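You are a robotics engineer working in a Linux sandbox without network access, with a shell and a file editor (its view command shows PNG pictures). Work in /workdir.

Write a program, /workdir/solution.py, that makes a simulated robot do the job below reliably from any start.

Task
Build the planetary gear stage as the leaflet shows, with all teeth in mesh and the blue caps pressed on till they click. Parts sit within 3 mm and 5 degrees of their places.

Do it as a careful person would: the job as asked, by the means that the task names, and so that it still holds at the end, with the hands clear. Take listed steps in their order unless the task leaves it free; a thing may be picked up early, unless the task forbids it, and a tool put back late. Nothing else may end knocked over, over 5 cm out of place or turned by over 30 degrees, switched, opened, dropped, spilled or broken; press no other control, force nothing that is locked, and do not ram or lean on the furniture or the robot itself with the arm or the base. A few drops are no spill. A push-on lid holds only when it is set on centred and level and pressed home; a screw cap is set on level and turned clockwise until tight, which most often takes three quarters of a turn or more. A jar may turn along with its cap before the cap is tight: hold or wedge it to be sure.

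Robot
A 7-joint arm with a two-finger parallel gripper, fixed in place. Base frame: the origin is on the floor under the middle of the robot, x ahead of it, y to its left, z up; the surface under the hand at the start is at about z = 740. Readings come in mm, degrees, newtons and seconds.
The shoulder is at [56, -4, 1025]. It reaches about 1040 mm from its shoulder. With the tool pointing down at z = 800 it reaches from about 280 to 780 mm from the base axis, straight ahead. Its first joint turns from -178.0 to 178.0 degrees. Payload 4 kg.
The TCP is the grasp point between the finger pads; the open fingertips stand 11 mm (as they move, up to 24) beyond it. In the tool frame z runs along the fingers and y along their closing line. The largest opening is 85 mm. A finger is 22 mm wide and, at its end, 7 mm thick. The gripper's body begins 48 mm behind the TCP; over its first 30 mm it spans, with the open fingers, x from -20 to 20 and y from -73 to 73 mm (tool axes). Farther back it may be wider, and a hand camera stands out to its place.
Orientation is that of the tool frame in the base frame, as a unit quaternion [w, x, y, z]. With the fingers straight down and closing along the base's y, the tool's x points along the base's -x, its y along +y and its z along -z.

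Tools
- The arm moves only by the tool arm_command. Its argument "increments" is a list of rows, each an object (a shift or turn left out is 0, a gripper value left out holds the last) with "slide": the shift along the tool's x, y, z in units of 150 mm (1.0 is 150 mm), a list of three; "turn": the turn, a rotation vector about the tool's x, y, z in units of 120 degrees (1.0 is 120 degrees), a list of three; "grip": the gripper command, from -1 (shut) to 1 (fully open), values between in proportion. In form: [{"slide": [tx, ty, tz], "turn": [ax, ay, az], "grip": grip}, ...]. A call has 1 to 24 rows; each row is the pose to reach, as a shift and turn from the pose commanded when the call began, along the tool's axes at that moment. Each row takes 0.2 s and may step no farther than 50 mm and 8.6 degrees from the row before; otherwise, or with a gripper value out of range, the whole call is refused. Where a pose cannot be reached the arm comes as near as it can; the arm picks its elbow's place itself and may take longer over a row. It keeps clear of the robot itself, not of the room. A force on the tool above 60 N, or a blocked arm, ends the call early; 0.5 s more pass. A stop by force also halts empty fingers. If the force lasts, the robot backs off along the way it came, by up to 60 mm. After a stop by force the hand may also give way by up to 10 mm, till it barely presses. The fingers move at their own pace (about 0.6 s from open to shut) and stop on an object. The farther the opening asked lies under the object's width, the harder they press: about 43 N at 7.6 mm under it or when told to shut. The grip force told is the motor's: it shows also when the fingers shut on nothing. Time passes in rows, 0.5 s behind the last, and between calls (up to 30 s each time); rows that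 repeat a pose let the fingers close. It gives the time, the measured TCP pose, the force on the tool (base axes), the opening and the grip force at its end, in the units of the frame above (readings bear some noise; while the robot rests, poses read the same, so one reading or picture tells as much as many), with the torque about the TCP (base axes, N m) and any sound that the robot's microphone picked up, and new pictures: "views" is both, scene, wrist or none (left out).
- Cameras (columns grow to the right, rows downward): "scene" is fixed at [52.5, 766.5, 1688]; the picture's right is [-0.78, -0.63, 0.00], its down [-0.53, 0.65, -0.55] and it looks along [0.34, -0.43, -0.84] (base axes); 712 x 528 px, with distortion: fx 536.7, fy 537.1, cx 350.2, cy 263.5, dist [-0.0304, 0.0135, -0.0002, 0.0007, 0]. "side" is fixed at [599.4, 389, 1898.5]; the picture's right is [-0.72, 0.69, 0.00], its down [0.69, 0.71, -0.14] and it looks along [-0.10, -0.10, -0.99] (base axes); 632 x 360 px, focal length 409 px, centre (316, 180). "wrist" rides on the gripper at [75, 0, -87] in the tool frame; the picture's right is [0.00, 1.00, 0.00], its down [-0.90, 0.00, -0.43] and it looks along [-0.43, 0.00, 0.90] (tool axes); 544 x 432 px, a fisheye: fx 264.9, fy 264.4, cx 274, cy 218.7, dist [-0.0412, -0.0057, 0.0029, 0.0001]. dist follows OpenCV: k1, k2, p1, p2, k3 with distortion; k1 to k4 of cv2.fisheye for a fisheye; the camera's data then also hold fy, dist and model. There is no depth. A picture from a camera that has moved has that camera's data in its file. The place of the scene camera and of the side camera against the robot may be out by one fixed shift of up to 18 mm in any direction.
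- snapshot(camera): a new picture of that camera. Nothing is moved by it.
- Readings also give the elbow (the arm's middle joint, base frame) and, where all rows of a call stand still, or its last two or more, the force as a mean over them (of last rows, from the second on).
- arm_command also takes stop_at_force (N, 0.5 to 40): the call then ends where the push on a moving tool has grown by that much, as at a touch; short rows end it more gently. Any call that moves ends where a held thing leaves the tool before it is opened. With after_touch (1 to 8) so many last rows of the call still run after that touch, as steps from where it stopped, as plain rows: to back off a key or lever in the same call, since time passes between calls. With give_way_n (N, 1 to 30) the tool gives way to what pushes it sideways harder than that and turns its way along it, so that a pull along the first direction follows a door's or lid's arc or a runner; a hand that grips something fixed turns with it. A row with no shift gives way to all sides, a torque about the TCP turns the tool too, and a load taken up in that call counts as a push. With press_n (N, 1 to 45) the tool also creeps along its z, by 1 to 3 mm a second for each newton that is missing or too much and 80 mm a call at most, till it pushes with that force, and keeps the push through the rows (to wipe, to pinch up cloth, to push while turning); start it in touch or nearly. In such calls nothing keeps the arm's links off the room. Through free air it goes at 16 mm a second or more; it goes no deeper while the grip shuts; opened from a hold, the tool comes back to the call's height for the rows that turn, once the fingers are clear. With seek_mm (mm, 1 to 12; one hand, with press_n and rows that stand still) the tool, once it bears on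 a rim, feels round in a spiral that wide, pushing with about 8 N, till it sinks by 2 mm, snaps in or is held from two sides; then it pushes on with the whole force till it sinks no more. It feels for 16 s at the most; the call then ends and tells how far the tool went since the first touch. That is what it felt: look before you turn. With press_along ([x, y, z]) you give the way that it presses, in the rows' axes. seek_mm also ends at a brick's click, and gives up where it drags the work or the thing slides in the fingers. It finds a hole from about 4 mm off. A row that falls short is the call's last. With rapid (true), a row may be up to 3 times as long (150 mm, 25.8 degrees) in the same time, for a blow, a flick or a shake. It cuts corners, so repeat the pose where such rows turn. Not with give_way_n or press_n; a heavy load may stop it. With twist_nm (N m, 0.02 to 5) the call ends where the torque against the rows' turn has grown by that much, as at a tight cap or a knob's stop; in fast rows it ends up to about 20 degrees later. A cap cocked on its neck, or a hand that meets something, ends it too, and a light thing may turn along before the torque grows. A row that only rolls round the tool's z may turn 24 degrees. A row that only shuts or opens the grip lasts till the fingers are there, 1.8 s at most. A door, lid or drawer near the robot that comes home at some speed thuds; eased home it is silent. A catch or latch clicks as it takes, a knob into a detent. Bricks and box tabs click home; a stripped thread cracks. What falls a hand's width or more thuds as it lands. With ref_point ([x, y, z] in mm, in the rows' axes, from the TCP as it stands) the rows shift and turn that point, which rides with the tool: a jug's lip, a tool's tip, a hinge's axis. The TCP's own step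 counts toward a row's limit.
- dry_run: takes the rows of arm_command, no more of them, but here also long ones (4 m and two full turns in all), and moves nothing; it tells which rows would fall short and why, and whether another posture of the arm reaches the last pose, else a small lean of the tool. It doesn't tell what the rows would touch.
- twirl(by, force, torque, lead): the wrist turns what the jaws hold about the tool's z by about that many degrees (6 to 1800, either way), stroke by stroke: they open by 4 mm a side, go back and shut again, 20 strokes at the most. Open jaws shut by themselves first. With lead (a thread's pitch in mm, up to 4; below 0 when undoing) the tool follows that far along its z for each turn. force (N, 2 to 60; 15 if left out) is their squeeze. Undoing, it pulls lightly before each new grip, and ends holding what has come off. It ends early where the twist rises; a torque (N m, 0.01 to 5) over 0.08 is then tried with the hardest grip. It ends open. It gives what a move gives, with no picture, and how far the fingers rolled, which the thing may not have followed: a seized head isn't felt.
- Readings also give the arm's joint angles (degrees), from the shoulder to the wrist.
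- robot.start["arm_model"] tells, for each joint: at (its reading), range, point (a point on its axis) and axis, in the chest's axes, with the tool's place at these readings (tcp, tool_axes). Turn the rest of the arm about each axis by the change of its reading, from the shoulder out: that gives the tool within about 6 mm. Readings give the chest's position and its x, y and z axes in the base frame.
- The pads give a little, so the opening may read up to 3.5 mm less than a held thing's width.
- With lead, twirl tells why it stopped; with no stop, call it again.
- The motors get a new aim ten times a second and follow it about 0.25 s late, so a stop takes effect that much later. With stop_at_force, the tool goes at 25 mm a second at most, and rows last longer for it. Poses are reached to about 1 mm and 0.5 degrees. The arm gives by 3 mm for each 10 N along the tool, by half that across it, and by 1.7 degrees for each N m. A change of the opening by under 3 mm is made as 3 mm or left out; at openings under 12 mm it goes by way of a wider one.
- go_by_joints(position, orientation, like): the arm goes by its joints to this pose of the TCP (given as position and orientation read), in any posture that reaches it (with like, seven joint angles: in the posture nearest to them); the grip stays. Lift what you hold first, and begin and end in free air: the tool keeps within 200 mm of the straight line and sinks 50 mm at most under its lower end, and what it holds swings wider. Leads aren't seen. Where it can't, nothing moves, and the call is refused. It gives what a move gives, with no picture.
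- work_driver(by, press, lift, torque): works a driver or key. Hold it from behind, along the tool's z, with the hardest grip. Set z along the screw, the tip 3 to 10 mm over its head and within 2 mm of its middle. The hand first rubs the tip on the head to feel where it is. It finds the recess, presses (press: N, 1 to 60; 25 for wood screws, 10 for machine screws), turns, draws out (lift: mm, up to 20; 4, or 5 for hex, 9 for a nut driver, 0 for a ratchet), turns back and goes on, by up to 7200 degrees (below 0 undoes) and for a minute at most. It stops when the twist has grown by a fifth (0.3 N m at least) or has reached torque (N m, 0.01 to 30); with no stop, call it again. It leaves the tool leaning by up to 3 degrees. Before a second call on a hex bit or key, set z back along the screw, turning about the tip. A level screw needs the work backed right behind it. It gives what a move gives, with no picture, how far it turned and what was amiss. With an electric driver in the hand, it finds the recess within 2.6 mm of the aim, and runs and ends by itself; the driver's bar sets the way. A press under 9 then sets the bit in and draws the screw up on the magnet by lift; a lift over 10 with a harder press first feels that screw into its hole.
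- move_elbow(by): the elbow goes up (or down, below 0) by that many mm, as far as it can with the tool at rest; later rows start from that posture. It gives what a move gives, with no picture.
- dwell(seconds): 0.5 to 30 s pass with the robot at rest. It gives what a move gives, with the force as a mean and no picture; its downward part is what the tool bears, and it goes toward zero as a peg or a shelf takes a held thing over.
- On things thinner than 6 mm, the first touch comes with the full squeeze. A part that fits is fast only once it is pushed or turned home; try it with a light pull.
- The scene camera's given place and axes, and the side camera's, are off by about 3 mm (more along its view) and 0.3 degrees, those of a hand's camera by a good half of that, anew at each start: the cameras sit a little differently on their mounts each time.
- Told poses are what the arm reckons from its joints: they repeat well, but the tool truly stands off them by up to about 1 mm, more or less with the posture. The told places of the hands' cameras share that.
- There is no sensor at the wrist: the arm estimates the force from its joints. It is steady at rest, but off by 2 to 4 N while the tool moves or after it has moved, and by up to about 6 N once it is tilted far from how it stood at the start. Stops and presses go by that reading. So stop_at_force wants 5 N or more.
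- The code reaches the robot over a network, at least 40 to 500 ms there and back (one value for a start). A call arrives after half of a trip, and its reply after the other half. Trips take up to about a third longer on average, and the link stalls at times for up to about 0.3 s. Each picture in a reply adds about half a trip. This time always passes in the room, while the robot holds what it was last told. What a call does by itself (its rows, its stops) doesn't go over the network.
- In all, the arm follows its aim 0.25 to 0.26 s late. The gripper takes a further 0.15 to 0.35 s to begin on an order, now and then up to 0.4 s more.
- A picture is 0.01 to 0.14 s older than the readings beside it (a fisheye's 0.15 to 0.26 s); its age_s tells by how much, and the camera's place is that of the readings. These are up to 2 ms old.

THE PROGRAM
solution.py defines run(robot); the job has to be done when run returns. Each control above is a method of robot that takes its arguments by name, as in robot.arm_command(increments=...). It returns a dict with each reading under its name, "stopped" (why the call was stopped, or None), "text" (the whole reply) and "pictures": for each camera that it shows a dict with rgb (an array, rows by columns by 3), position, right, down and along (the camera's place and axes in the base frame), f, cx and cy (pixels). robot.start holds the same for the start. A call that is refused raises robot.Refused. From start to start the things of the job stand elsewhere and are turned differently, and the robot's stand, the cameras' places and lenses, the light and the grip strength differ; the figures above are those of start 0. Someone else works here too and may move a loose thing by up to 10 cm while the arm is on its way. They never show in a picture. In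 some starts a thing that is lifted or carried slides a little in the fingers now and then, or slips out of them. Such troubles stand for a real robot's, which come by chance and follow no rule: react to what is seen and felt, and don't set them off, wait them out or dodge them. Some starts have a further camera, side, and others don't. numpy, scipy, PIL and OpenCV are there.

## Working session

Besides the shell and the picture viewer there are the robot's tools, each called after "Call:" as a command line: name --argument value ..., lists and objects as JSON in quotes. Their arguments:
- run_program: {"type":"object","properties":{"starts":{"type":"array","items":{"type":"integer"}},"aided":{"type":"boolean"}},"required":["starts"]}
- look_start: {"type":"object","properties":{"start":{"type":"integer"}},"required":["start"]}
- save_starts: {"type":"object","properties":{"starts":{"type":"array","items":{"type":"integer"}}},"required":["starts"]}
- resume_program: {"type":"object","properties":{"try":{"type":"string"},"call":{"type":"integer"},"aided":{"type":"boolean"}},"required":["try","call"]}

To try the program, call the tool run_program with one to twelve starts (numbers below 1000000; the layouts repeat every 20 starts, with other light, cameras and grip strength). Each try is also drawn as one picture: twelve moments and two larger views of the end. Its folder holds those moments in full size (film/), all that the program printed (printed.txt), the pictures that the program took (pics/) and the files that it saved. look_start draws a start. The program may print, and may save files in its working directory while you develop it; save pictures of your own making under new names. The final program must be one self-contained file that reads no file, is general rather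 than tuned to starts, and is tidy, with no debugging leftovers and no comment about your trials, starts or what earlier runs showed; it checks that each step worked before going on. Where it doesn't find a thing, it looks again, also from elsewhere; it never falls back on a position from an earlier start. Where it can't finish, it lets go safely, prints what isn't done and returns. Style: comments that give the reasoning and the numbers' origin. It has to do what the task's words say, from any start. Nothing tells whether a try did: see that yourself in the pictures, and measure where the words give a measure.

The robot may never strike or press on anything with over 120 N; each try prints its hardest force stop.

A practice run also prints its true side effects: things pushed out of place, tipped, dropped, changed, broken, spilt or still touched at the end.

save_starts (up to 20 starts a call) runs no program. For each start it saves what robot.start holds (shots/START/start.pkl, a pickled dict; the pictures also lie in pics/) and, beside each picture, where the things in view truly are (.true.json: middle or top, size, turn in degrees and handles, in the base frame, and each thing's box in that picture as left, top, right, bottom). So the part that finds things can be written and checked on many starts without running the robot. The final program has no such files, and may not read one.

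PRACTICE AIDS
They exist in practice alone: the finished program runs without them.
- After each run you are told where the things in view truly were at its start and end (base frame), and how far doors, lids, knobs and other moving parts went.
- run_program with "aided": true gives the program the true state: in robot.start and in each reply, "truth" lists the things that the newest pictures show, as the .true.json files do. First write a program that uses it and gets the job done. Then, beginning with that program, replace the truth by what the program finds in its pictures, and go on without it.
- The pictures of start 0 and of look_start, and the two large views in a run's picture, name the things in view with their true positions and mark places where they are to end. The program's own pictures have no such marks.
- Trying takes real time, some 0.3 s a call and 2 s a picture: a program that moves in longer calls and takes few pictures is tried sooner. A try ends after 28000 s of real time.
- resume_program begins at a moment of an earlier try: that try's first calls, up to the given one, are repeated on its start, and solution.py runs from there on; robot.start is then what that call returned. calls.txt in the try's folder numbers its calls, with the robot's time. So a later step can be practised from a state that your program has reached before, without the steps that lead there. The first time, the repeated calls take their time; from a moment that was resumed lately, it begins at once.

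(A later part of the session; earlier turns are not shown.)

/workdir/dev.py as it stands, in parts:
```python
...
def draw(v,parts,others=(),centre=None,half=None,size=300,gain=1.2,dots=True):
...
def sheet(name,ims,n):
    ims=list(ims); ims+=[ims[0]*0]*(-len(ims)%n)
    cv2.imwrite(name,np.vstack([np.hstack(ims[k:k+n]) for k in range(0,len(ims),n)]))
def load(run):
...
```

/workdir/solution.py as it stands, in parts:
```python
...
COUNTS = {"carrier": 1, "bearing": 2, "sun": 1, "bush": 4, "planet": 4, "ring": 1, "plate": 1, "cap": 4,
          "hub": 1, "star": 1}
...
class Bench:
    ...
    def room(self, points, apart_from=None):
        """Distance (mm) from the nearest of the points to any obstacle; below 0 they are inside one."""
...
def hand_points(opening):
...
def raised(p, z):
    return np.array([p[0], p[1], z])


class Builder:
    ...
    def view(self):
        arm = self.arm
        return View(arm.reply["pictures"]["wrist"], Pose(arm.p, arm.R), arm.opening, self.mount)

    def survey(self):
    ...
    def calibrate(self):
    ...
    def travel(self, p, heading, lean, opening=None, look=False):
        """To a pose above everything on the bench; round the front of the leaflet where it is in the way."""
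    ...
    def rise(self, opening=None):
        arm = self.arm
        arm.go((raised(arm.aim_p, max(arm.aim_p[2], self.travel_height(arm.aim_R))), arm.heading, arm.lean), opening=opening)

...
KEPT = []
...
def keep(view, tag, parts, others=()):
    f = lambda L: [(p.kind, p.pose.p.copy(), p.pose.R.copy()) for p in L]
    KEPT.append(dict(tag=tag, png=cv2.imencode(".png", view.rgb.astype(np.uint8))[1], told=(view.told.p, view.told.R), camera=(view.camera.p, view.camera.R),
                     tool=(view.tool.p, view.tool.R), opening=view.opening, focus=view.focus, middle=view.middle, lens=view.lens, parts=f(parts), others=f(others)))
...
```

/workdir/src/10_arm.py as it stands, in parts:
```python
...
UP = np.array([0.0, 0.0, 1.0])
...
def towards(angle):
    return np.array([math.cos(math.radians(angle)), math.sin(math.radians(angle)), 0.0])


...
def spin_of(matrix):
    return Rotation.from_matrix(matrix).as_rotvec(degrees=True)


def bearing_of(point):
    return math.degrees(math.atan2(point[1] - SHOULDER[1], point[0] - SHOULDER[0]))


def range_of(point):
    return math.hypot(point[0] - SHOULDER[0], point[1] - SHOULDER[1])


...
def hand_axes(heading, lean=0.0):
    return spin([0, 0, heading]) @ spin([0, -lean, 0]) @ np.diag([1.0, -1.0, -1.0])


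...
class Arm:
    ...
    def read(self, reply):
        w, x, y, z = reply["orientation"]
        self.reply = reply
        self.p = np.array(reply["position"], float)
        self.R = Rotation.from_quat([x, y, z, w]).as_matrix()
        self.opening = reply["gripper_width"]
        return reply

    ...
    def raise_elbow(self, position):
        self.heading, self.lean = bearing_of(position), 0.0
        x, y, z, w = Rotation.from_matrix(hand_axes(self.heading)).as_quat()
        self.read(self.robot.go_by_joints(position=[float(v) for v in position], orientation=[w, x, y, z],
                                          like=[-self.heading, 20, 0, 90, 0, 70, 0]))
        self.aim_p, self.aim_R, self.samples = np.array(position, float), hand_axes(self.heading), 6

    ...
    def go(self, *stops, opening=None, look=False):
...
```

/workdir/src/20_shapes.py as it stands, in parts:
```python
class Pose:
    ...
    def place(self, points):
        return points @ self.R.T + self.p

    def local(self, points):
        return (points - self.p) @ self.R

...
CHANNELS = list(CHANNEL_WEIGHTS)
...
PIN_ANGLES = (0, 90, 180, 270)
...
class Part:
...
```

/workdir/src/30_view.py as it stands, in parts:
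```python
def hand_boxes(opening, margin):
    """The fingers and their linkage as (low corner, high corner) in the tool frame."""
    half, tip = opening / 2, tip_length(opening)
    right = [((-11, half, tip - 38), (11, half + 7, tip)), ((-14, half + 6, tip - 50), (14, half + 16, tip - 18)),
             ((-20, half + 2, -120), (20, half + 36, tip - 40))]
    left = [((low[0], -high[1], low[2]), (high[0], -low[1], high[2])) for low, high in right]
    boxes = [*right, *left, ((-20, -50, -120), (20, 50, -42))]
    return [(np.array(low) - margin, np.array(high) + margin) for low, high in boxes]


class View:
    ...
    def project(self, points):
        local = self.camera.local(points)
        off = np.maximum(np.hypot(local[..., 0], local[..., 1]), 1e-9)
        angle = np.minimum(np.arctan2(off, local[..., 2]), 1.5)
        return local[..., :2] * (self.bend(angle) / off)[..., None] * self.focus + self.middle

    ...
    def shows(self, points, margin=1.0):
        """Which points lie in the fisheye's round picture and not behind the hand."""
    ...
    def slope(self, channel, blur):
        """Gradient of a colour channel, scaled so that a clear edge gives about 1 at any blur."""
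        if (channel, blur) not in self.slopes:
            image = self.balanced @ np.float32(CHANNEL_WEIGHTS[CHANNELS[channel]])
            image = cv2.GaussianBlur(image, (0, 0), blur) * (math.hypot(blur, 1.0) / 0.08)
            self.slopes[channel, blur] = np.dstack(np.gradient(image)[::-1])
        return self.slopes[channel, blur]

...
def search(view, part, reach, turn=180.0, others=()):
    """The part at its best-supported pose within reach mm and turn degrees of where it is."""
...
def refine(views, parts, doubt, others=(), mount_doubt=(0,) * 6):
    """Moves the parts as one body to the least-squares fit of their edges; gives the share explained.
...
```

View /workdir/v/a.png

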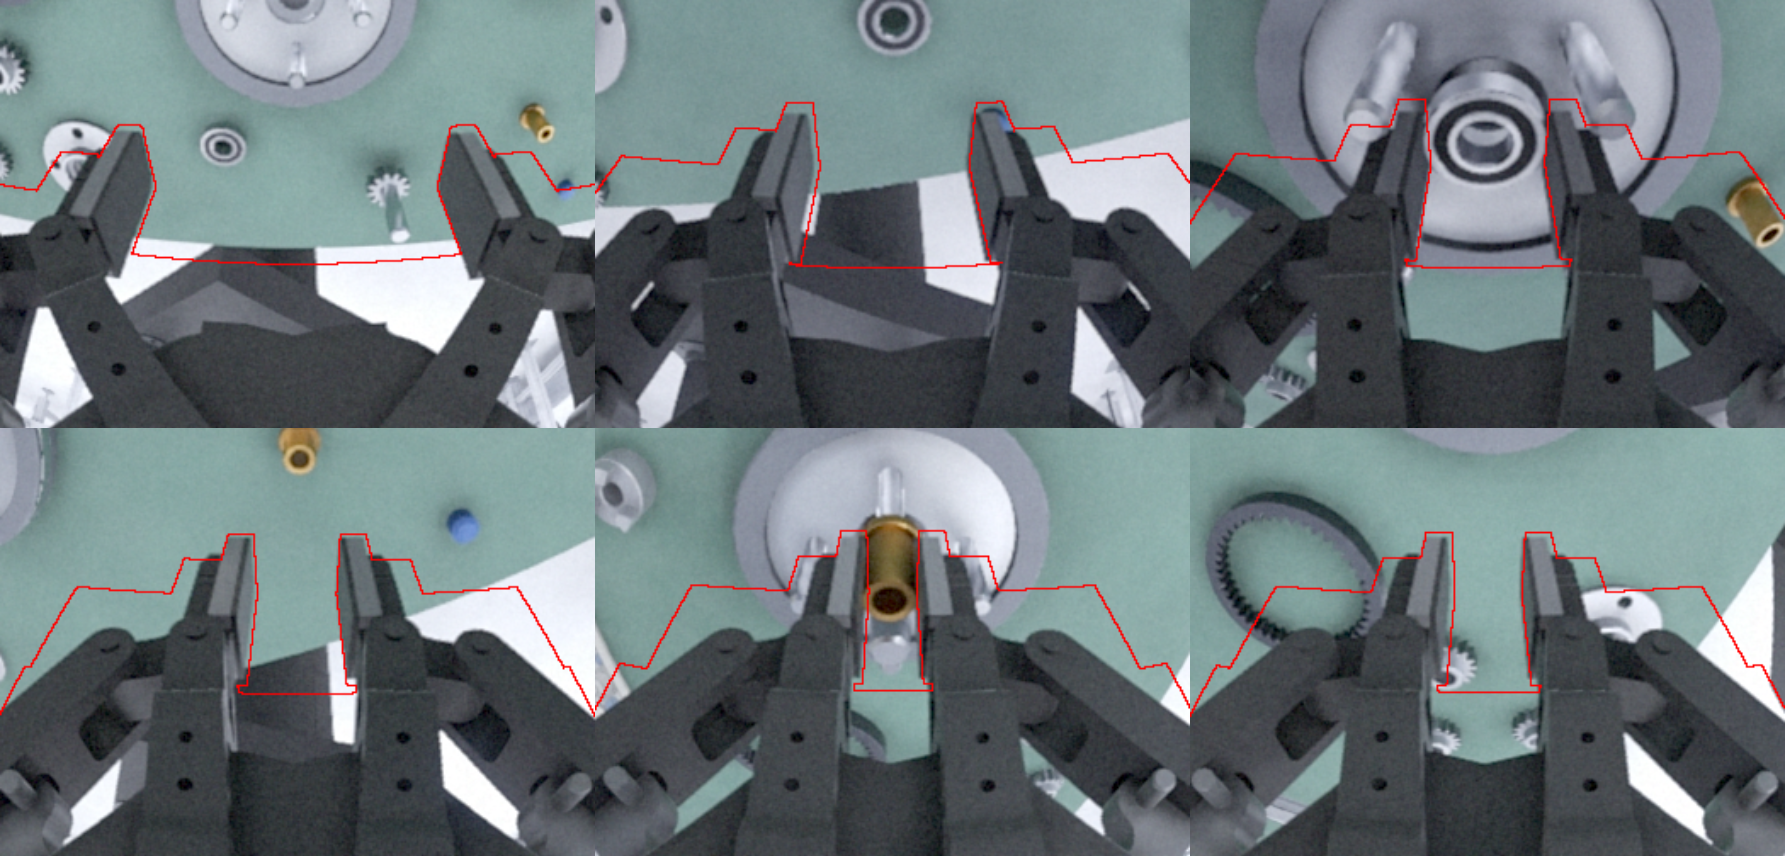

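View /workdir/v/b.png

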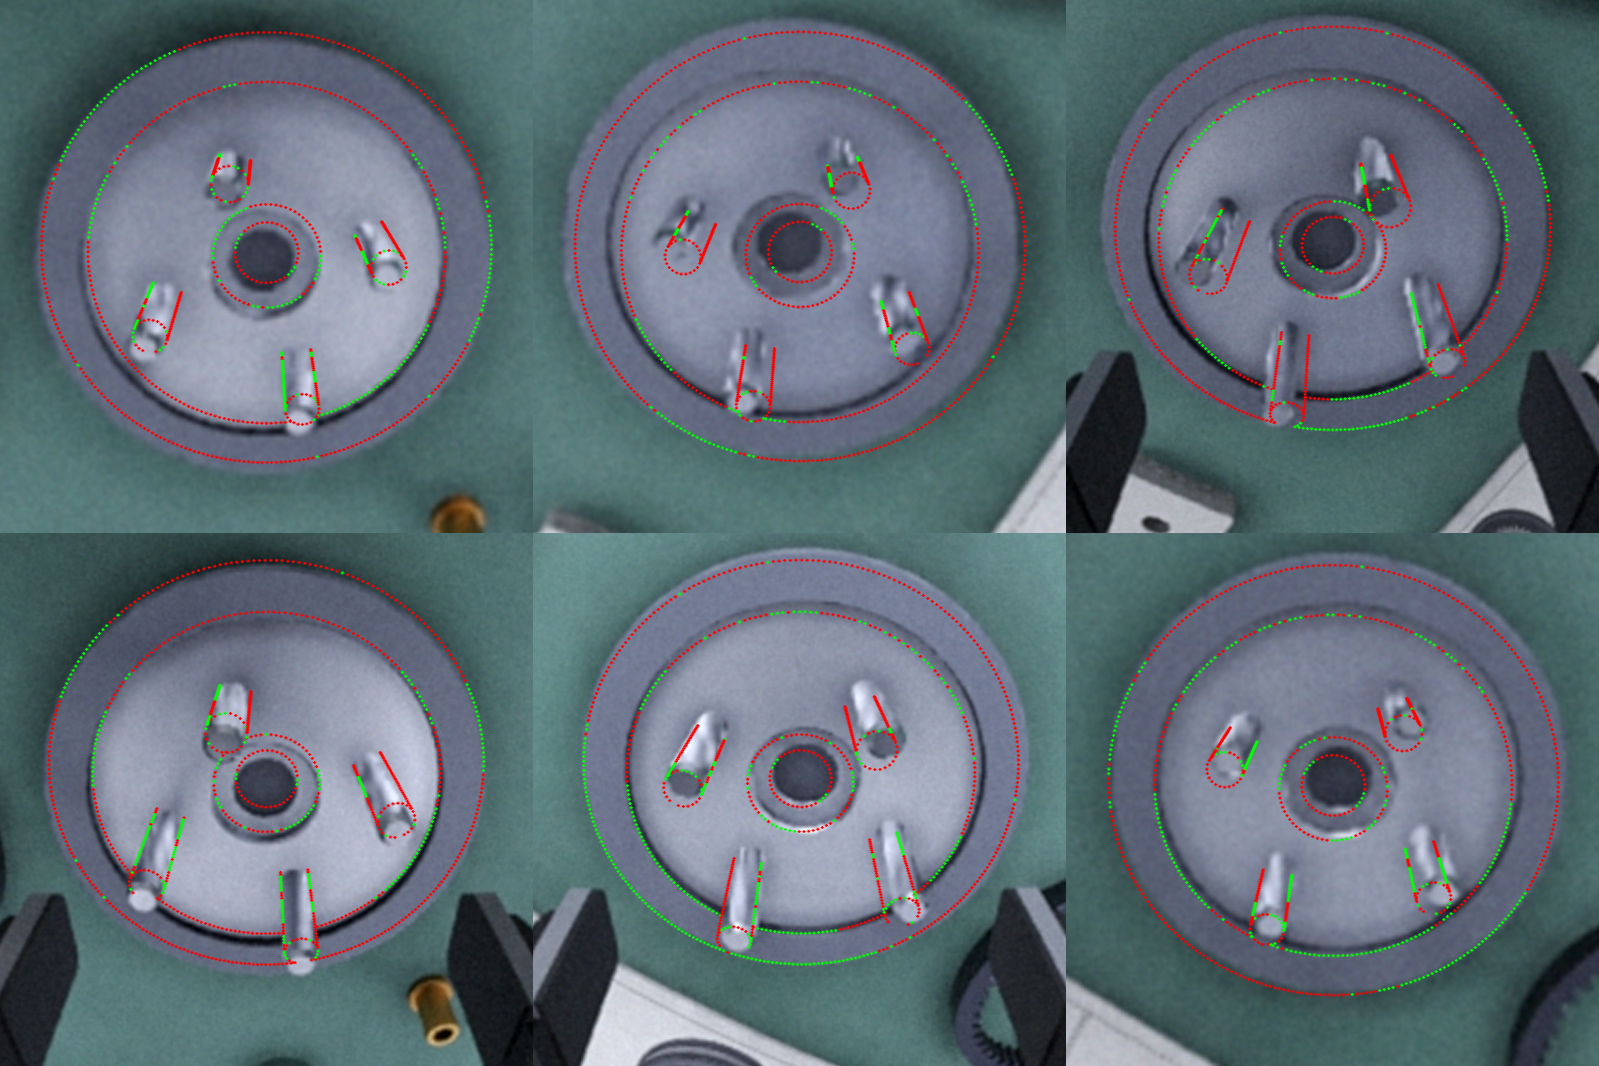

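```bash
cd /workdir && python - <<'E'
s=open('src/30_view.py').read()
a=s.index("    right = [((-11, half");b=s.index("    left = [")
s=s[:a]+'''    right = [((-11, half, tip - 38), (11, half + 7, tip)), ((-8, half + 6, tip - 50), (8, half + 14, tip - 16)),
             ((-19, half, -120), (19, half + 17, tip - 46)), ((-10, half, -120), (10, half + 40, tip - 48))]
'''+s[b:]
s=s.replace("((-20, -50, -120), (20, 50, -42))","((-25, -50, -120), (25, 50, -52))")
open('src/30_view.py','w').write(s)
E
cat > ev.py <<'E'
from dev import *
def evidence(samples,rs,zs,centres=((0,0),),channel='steel',signed=False,occl=True,n=72):
    """samples: (view, part, others)"""
    E=np.zeros((len(zs),len(rs)));W=E.copy(); a=np.linspace(0,2*np.pi,n,endpoint=False); u=np.stack([np.cos(a),np.sin(a),0*a],1)
    for v,part,others in samples:
        sl=v.slope(CHANNELS.index(channel),0.6)
        for c in centres:
            for i,z in enumerate(zs):
                P=part.pose.place(rs[:,None,None]*u+[c[0],c[1],z]); T=np.stack([-u[:,1],u[:,0],0*a],1)@part.pose.R.T
                px=v.project(P); t=v.project(P+0.1*T)-px; t/=np.linalg.norm(t,axis=-1,keepdims=True)
                g=cv2.remap(sl,px.astype(np.float32),None,cv2.INTER_CUBIC)
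                ac=g[...,0]*t[...,1]-g[...,1]*t[...,0]; al=np.abs((g*t).sum(-1))
                ok=v.shows(P)
                E[i]+=(np.tanh(ac/3 if signed else np.maximum(np.abs(ac)-al,0)/3)*ok).sum(1); W[i]+=ok.sum(1)
    return E/np.maximum(W,1)
def plot(E,rs,zs,title,w=800,h=400,signed=False):
    m=np.abs(E).max()
    im=cv2.applyColorMap(cv2.resize(((E/m*0.5+0.5 if signed else E/m)[::-1]*255).astype(np.uint8),(w,h),interpolation=cv2.INTER_CUBIC),cv2.COLORMAP_TURBO)
    X=lambda r:int((r-rs[0])/(rs[1]-rs[0])*w/len(rs)+w/len(rs)/2); Y=lambda z:int(h-((z-zs[0])/(zs[1]-zs[0])*h/len(zs)+h/len(zs)/2))
    for r in range(int(rs[0]),int(rs[-1])+1,1 if rs[-1]-rs[0]<25 else 5): cv2.putText(im,str(r),(X(r)-6,h-4),0,0.4,(255,255,255)); cv2.line(im,(X(r),h-22),(X(r),h-16),(255,255,255))
    for z in range(int(zs[0]),int(zs[-1])+1,2 if zs[-1]-zs[0]<40 else 5): cv2.putText(im,str(z),(2,Y(z)+4),0,0.4,(255,255,255))
    cv2.putText(im,title,(40,14),0,0.5,(255,255,255))
    A=np.abs(E); pk=(A==ndimage.maximum_filter(A,(7,7)))&(A>0.3*m)
    print(title,' '.join(f'(r{rs[j]:.1f} z{zs[i]:.1f} {E[i,j]:.2f})' for i,j in sorted(zip(*np.nonzero(pk)),key=lambda k:-A[k])[:8]))
    return im
E
cat > e1.py <<'E'
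from ev import *
S=[]
for r in ('008_start4','008_start8','008_start14'):
    V=[v for v in load(r) if v.tag=='calib']; c=search(V[0],V[0].parts[0],6)
    for _ in range(2): q=refine(V,[c],(5,5,1,0,0,5),mount_doubt=(3,3,3,.4,.4,.4))
    print(q,c.pose.p,c.pose.yaw,V[0].tool.local(V[0].camera.p),V[0].tool.local(V[0].told.p))
    for v in V:
        d=Part('carrier',c.pose); refine([v],[d],(3,3,3,0,0,3)); print('   ',d.pose.p-c.pose.p,round(d.pose.yaw-c.pose.yaw,2)); d=Part('carrier',c.pose); refine([v],[d],(3,3,0,0,0,0)); S.append((v,d,[]))
ims=[]
for rs,zs,c,ch in ((np.arange(68,82,.2),np.arange(-4,32,.5),[(0,0)],'dark'),(np.arange(53,65,.2),np.arange(8,34,.5),[(0,0)],'steel'),(np.arange(7,22,.2),np.arange(2,28,.5),[(0,0)],'steel'),(np.arange(1.5,8,.1),np.arange(56,74,.5),[35*towards(a) for a in PIN_ANGLES],'steel')):
    ims.append(plot(evidence(S,rs,zs,c,ch),rs,zs,ch))
    ims.append(plot(evidence(S,rs,zs,c,ch,signed=True),rs,zs,ch+' signed',signed=True))
sheet('v/a.png',ims,2)
E
export OMP_NUM_THREADS=1 OPENBLAS_NUM_THREADS=1; time python e1.py
```

```text
0.6053571091255974 [441.8  369.37 740.28] -36.886278329229114 [ 75.31  -0.2  -87.44] [ 73.87  -0.24 -87.38]
    [0.07 0.15 0.41] 0.22
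    [ 0.14 -0.07  0.31] 0.48
    [ 0.62 -0.15  1.71] -0.15
    [-0.02 -0.07  1.69] -0.37
    [0.39 0.25 1.44] 0.47
    [ 0.01 -0.11 -0.11] -0.52
0.6931683112276664 [430.53 376.64 740.  ] -43.56799084926319 [ 77.56   0.34 -87.96] [ 76.11   0.03 -87.62]
    [ 0.08  0.29 -1.28] 0.06
    [ 0.05  0.13 -0.64] -0.14
    [-0.11  0.02  0.21] -0.43
    [-0.21 -0.35 -0.07] -0.13
    [0.15 0.09 0.2 ] 0.69
    [ 0.13 -0.07 -0.53] -0.24
0.6902753401649399 [526.64 330.63 740.45] -37.60473977960052 [ 72.43  -1.02 -83.54] [ 74.    -1.26 -87.56]
    [-0.24  0.2   0.03] 0.09
    [-0.16  0.04 -0.63] -0.52
    [0.23 0.02 0.05] -0.28
    [-0.05 -0.11 -0.17] -0.03
    [ 0.22 -0.13  0.21] 0.42
    [-0.33 -0.22 -0.33] -0.06
dark (r75.0 z24.0 0.67) (r76.0 z-4.0 0.26) (r76.0 z4.0 0.25)
dark signed (r75.0 z24.0 0.70)
steel (r58.6 z20.5 0.54) (r59.2 z25.5 0.42)
steel signed (r58.2 z21.5 0.56) (r60.6 z23.0 -0.30)
steel (r10.8 z13.0 0.73) (r18.8 z17.5 0.44) (r15.0 z27.0 0.32) (r14.2 z25.5 0.32)
steel signed (r10.8 z13.0 -0.77) (r18.8 z17.5 -0.50) (r16.2 z16.0 0.24) (r15.2 z27.5 -0.24)
steel (r3.4 z66.0 0.42) (r5.0 z63.5 0.36)
steel signed (r3.2 z65.5 0.43) (r5.0 z61.5 -0.17) (r5.6 z65.5 -0.17)
real	3m0.685s
user	2m55.680s
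sys	0m1.280s
```

View /workdir/v/a.png

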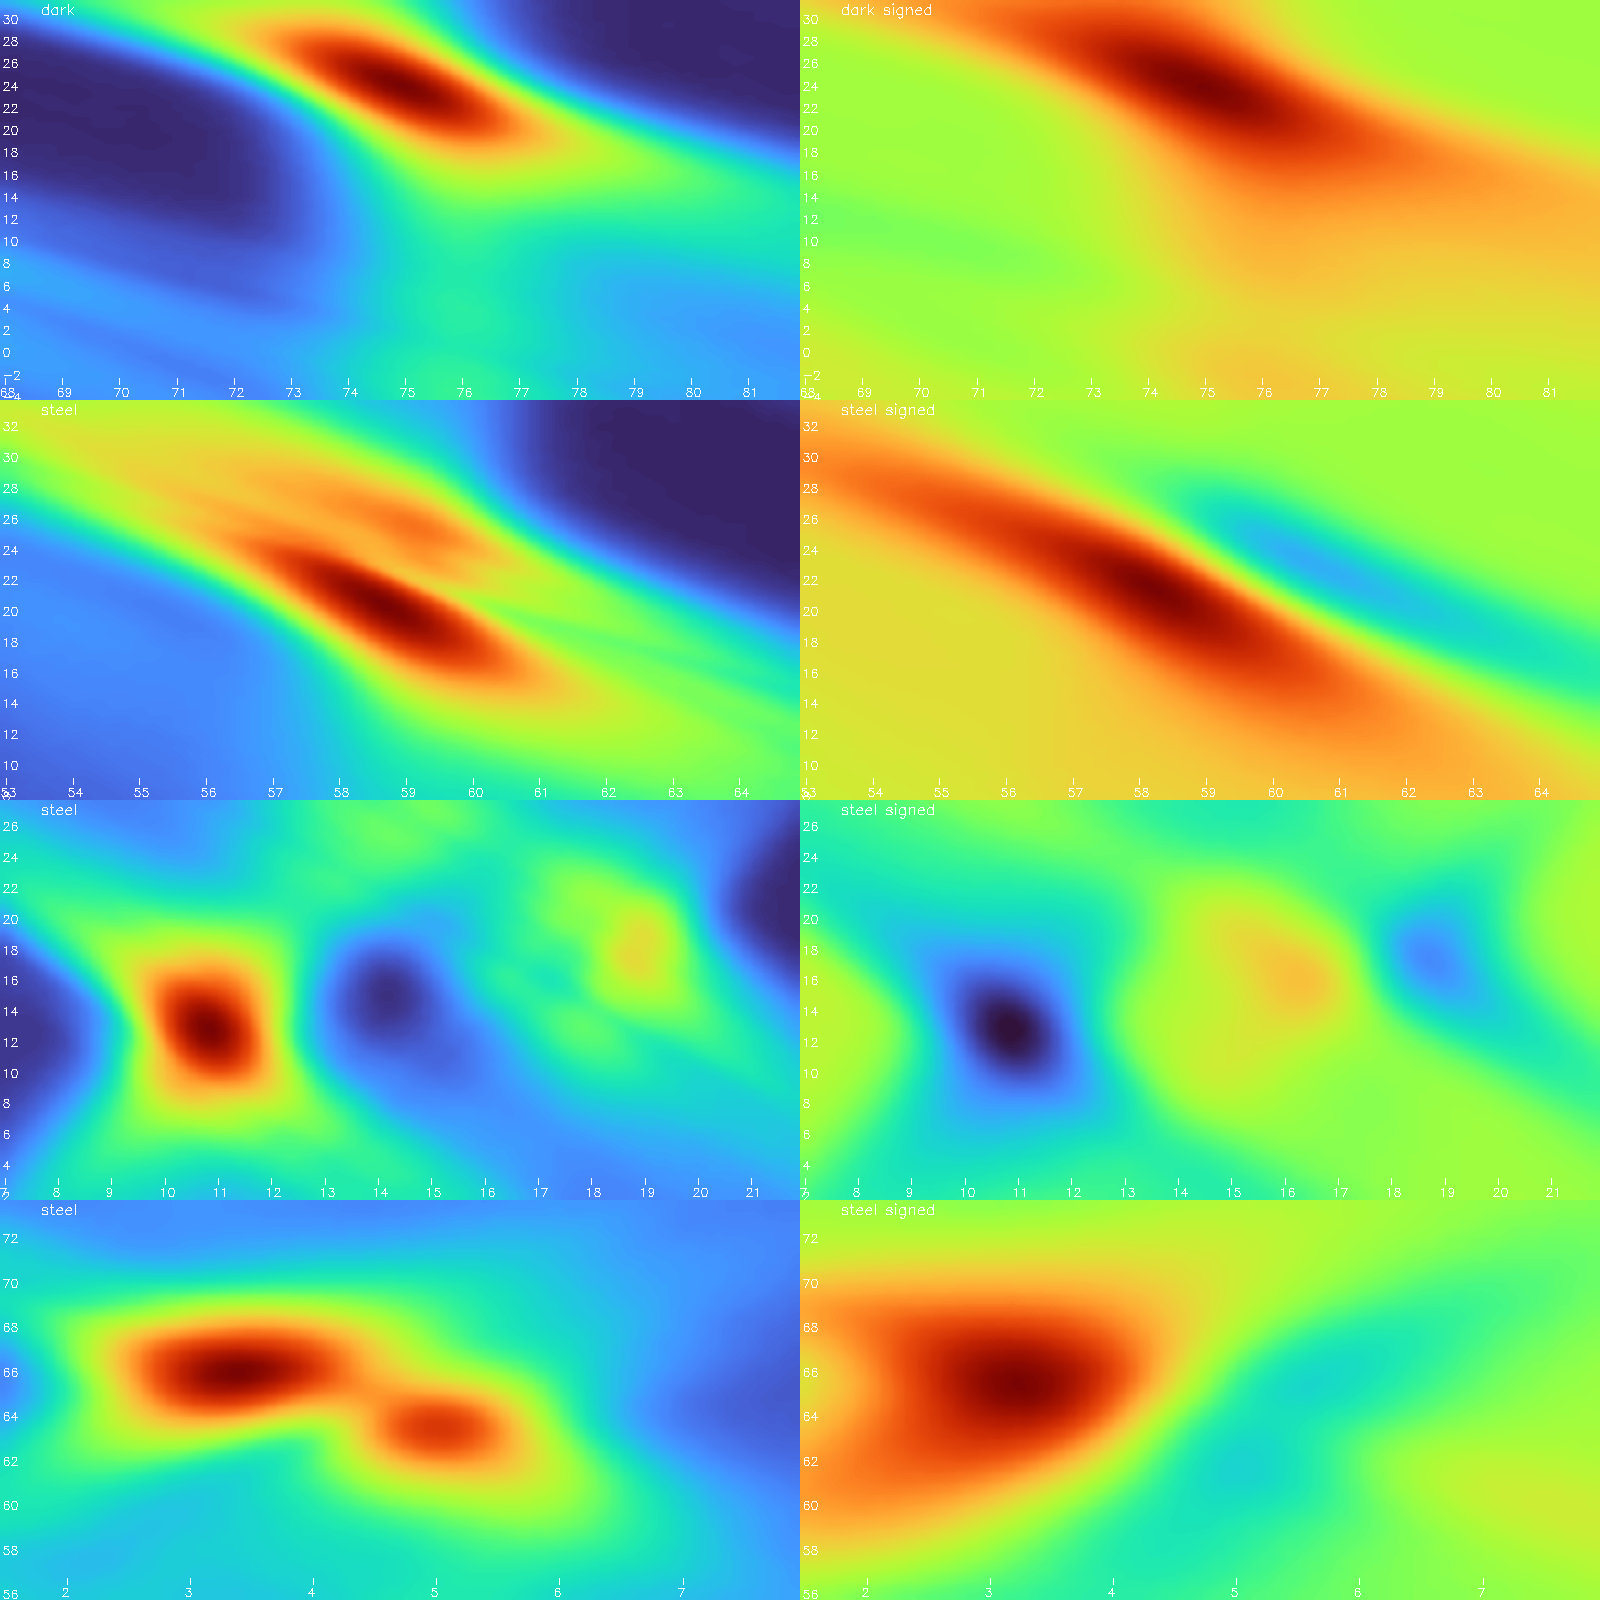

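```bash
cd /workdir && cat > o3.py <<'E'
from dev import *
ims=[]
for r in ('008_start4','008_start14'):
    V=load(r)
    for i,v in enumerate(V):
        if v.tag=='held' and v.parts[0].kind=='bush':
            c=v.tool.place(np.array([0,0,30.]))
            print(r,i,V[i+1].tag,spin_of(v.tool.R@hand_axes(v.tool.yaw).T),v.opening)
            ims+=[draw(v,v.parts,centre=c,half=36,size=400,dots=False),draw(V[i+1],v.parts,centre=V[i+1].tool.place(np.array([0,0,30.])),half=36,size=400,dots=False)]
sheet('v/a.png',ims,4)
E
python o3.py; grep -A14 "SEEK" runs/008_start4/printed.txt | sed -n 17,33p; cat runs/008_start4/calls.txt | sed -n 50,62p | cut -c1-260
```

```text
008_start4 22 seek [-0.18  0.18  0.  ] 15.5
008_start4 28 seated [-0.1  -0.05  0.  ] 15.8
008_start4 35 seek [0.07 0.22 0.  ] 15.8
008_start4 41 seek [-0.09 -0.07  0.  ] 15.5
008_start14 21 seated [ 0.11 -0.04 -0.  ] 15.7
008_start14 26 seated [-0.25  0.26 -0.  ] 16.0
008_start14 31 seek [ 0.07 -0.15  0.  ] 16.0
008_start14 37 seated [-0.16  0.04  0.  ] 16.0
  SEEK [-0.95  2.05  1.58] clock: 204.7
position: [469.0, 350.6, 797.8]
orientation: [-0.001, 0.949, -0.316, 0.0]
force: [-1.0, 1.1, 0.4]
mean force: [-0.74, 1.2, 5.5]
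wrist_torque: [-0.03, -0.06, 0.18]
gripper_width: 15.5
gripper_force: 34.1
joint angles: [44.1, 46.1, 6.2, 85.7, -6.0, 48.4, -72.5]
elbow: [281.8, 207.1, 1316.0]
joints allow a turn about the tool's z of: [140.0, -300.0]
the tool went since the first touch: [-1.7, 2.1, -46.0]
chest position: [0.2, 0.3, 1024.7]
chest axes: [[1.0, 0.0, 0.0], [0.0, 1.0, 0.0], [0.0, 0.0, 1.0]]
stopped in row 6: it sank and bears again, or is held from two sides; the commanded pose is now the measured one
--
  SEEK [ 3.05 -0.62  1.88] clock: 271.8
50 171.0 s arm_command
51 173.7 s arm_command
52 175.5 s arm_command
53 177.6 s arm_command
54 178.8 s arm_command
55 180.4 s arm_command
56 182.0 s arm_command
57 184.4 s arm_command
58 186.3 s arm_command
59 188.5 s arm_command
60 189.9 s arm_command
61 191.4 s arm_command
62 194.5 s arm_command
```

View /workdir/v/a.png

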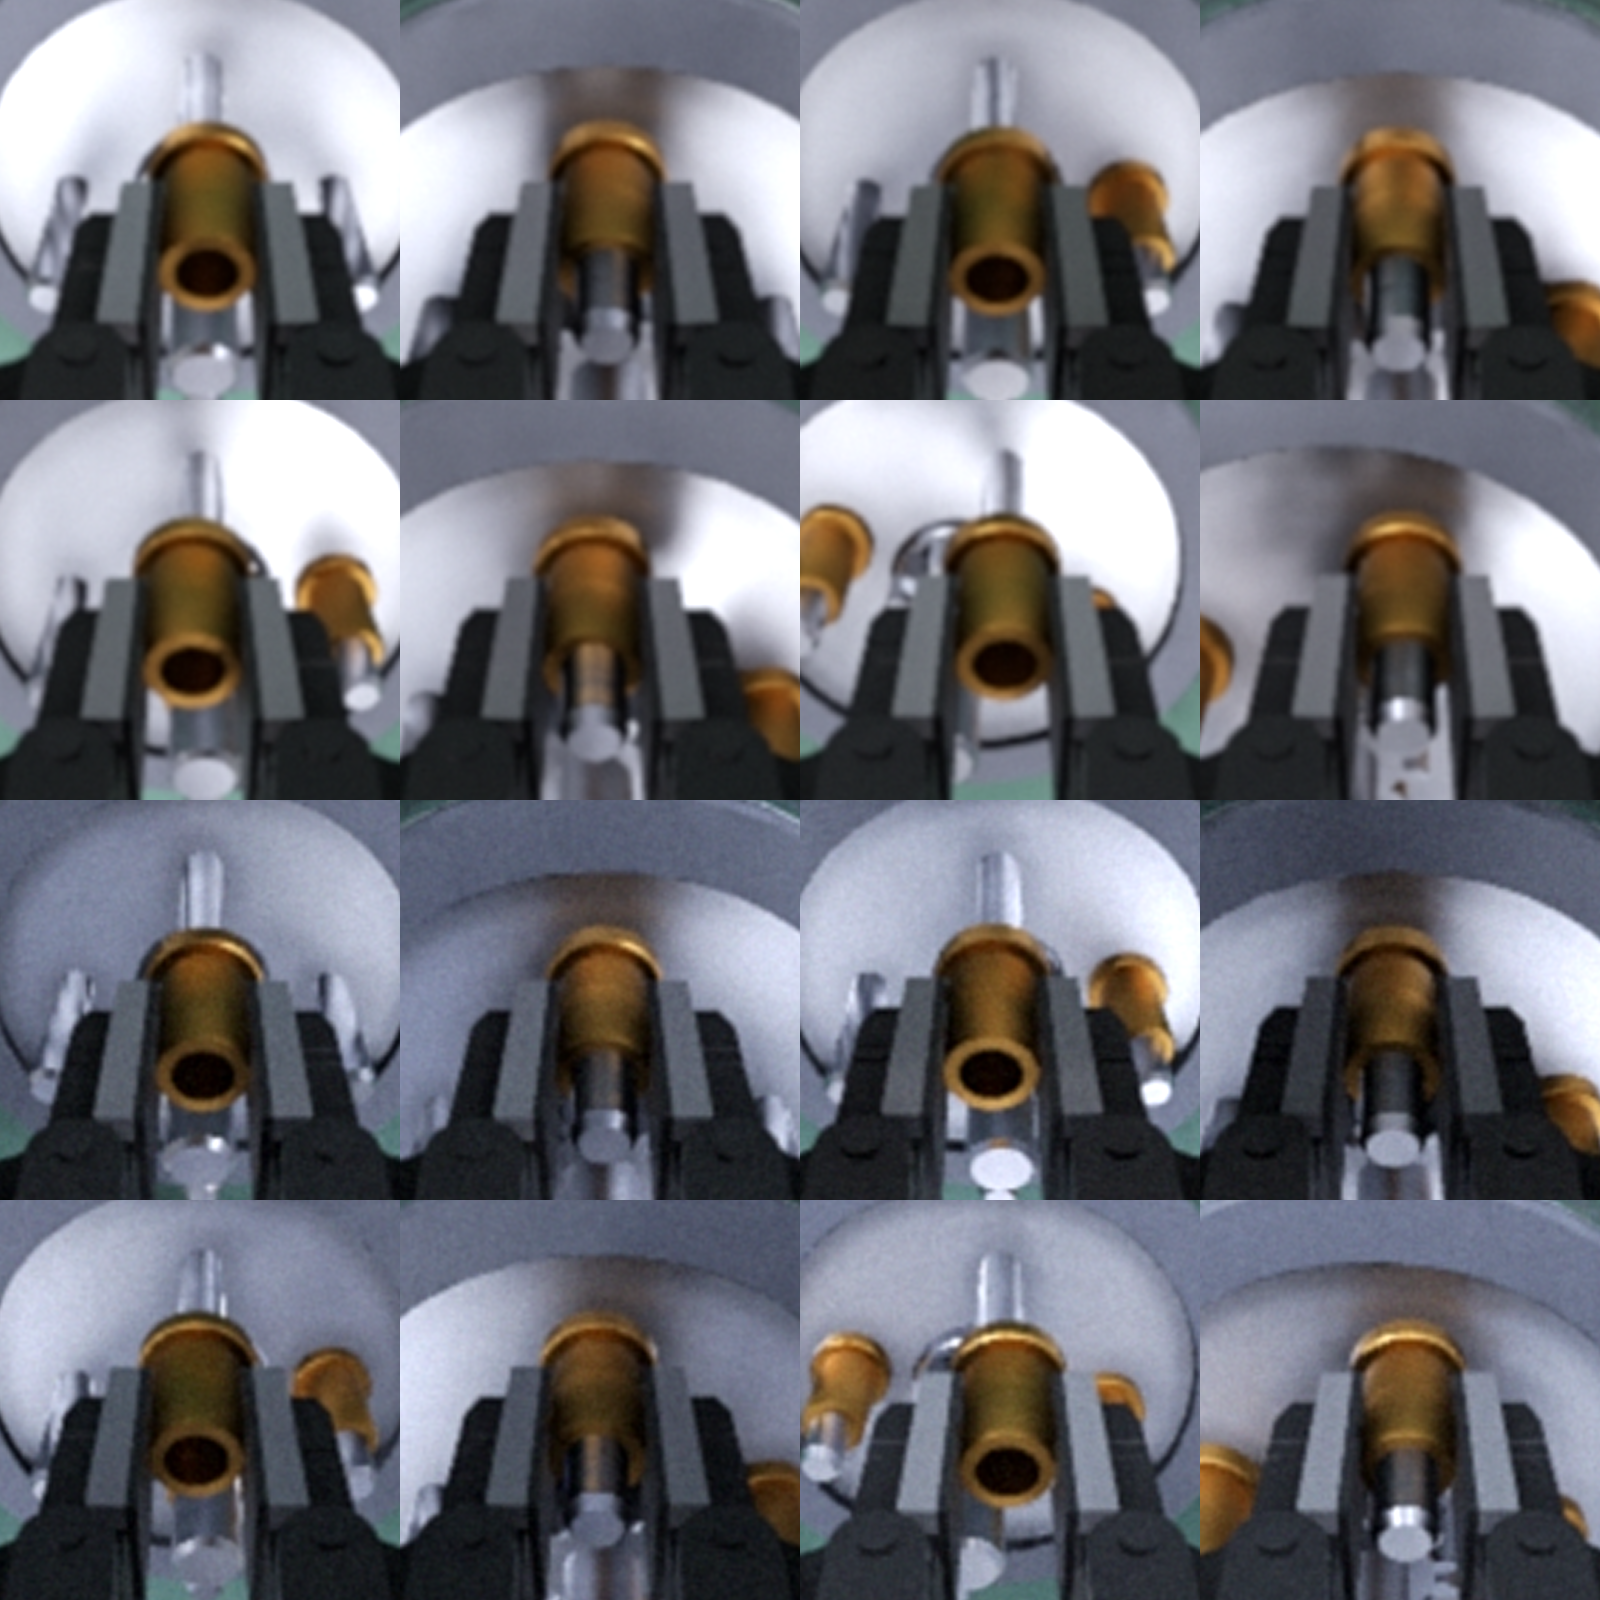

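```bash
cd /workdir && sed -i 's/like=\[-self.heading/like=[self.heading/' src/10_arm.py && cat src/*.py > solution.py && cat >> solution.py <<'E'
def run(robot):
    b = Builder(robot)
    try:
        b.survey(); b.calibrate()
        for kind in COUNTS:
            if kind == "carrier": continue
            part = min((p for p in b.bench.parts if p.kind == kind), key=lambda p: range_of(p.pose.p))
            p = part.pose.p
            if range_of(p) > 700: continue
            bearing = bearing_of(p)
            for turn, over in ((-120, 0), (0, 0), (0, 1), (120, 0)):
                h = bearing + turn
                q = raised(p - over * 75 * towards(h), 740 + part.shape.height + 22)
                while b.bench.room(hand_points(85) @ hand_axes(h).T + q, apart_from=part) < 8 and q[2] < 900: q = q + UP * 5
                b.travel(raised(q, 875), h, 0)
                b.arm.go((q, b.arm.heading, 0), look=True)
                keep(b.view(), "geo", [part])
                b.rise()
    except Exception:
        print(traceback.format_exc())
    pickle.dump(KEPT, open("kept.pkl", "wb"))
E
```

```text
(no output)
```

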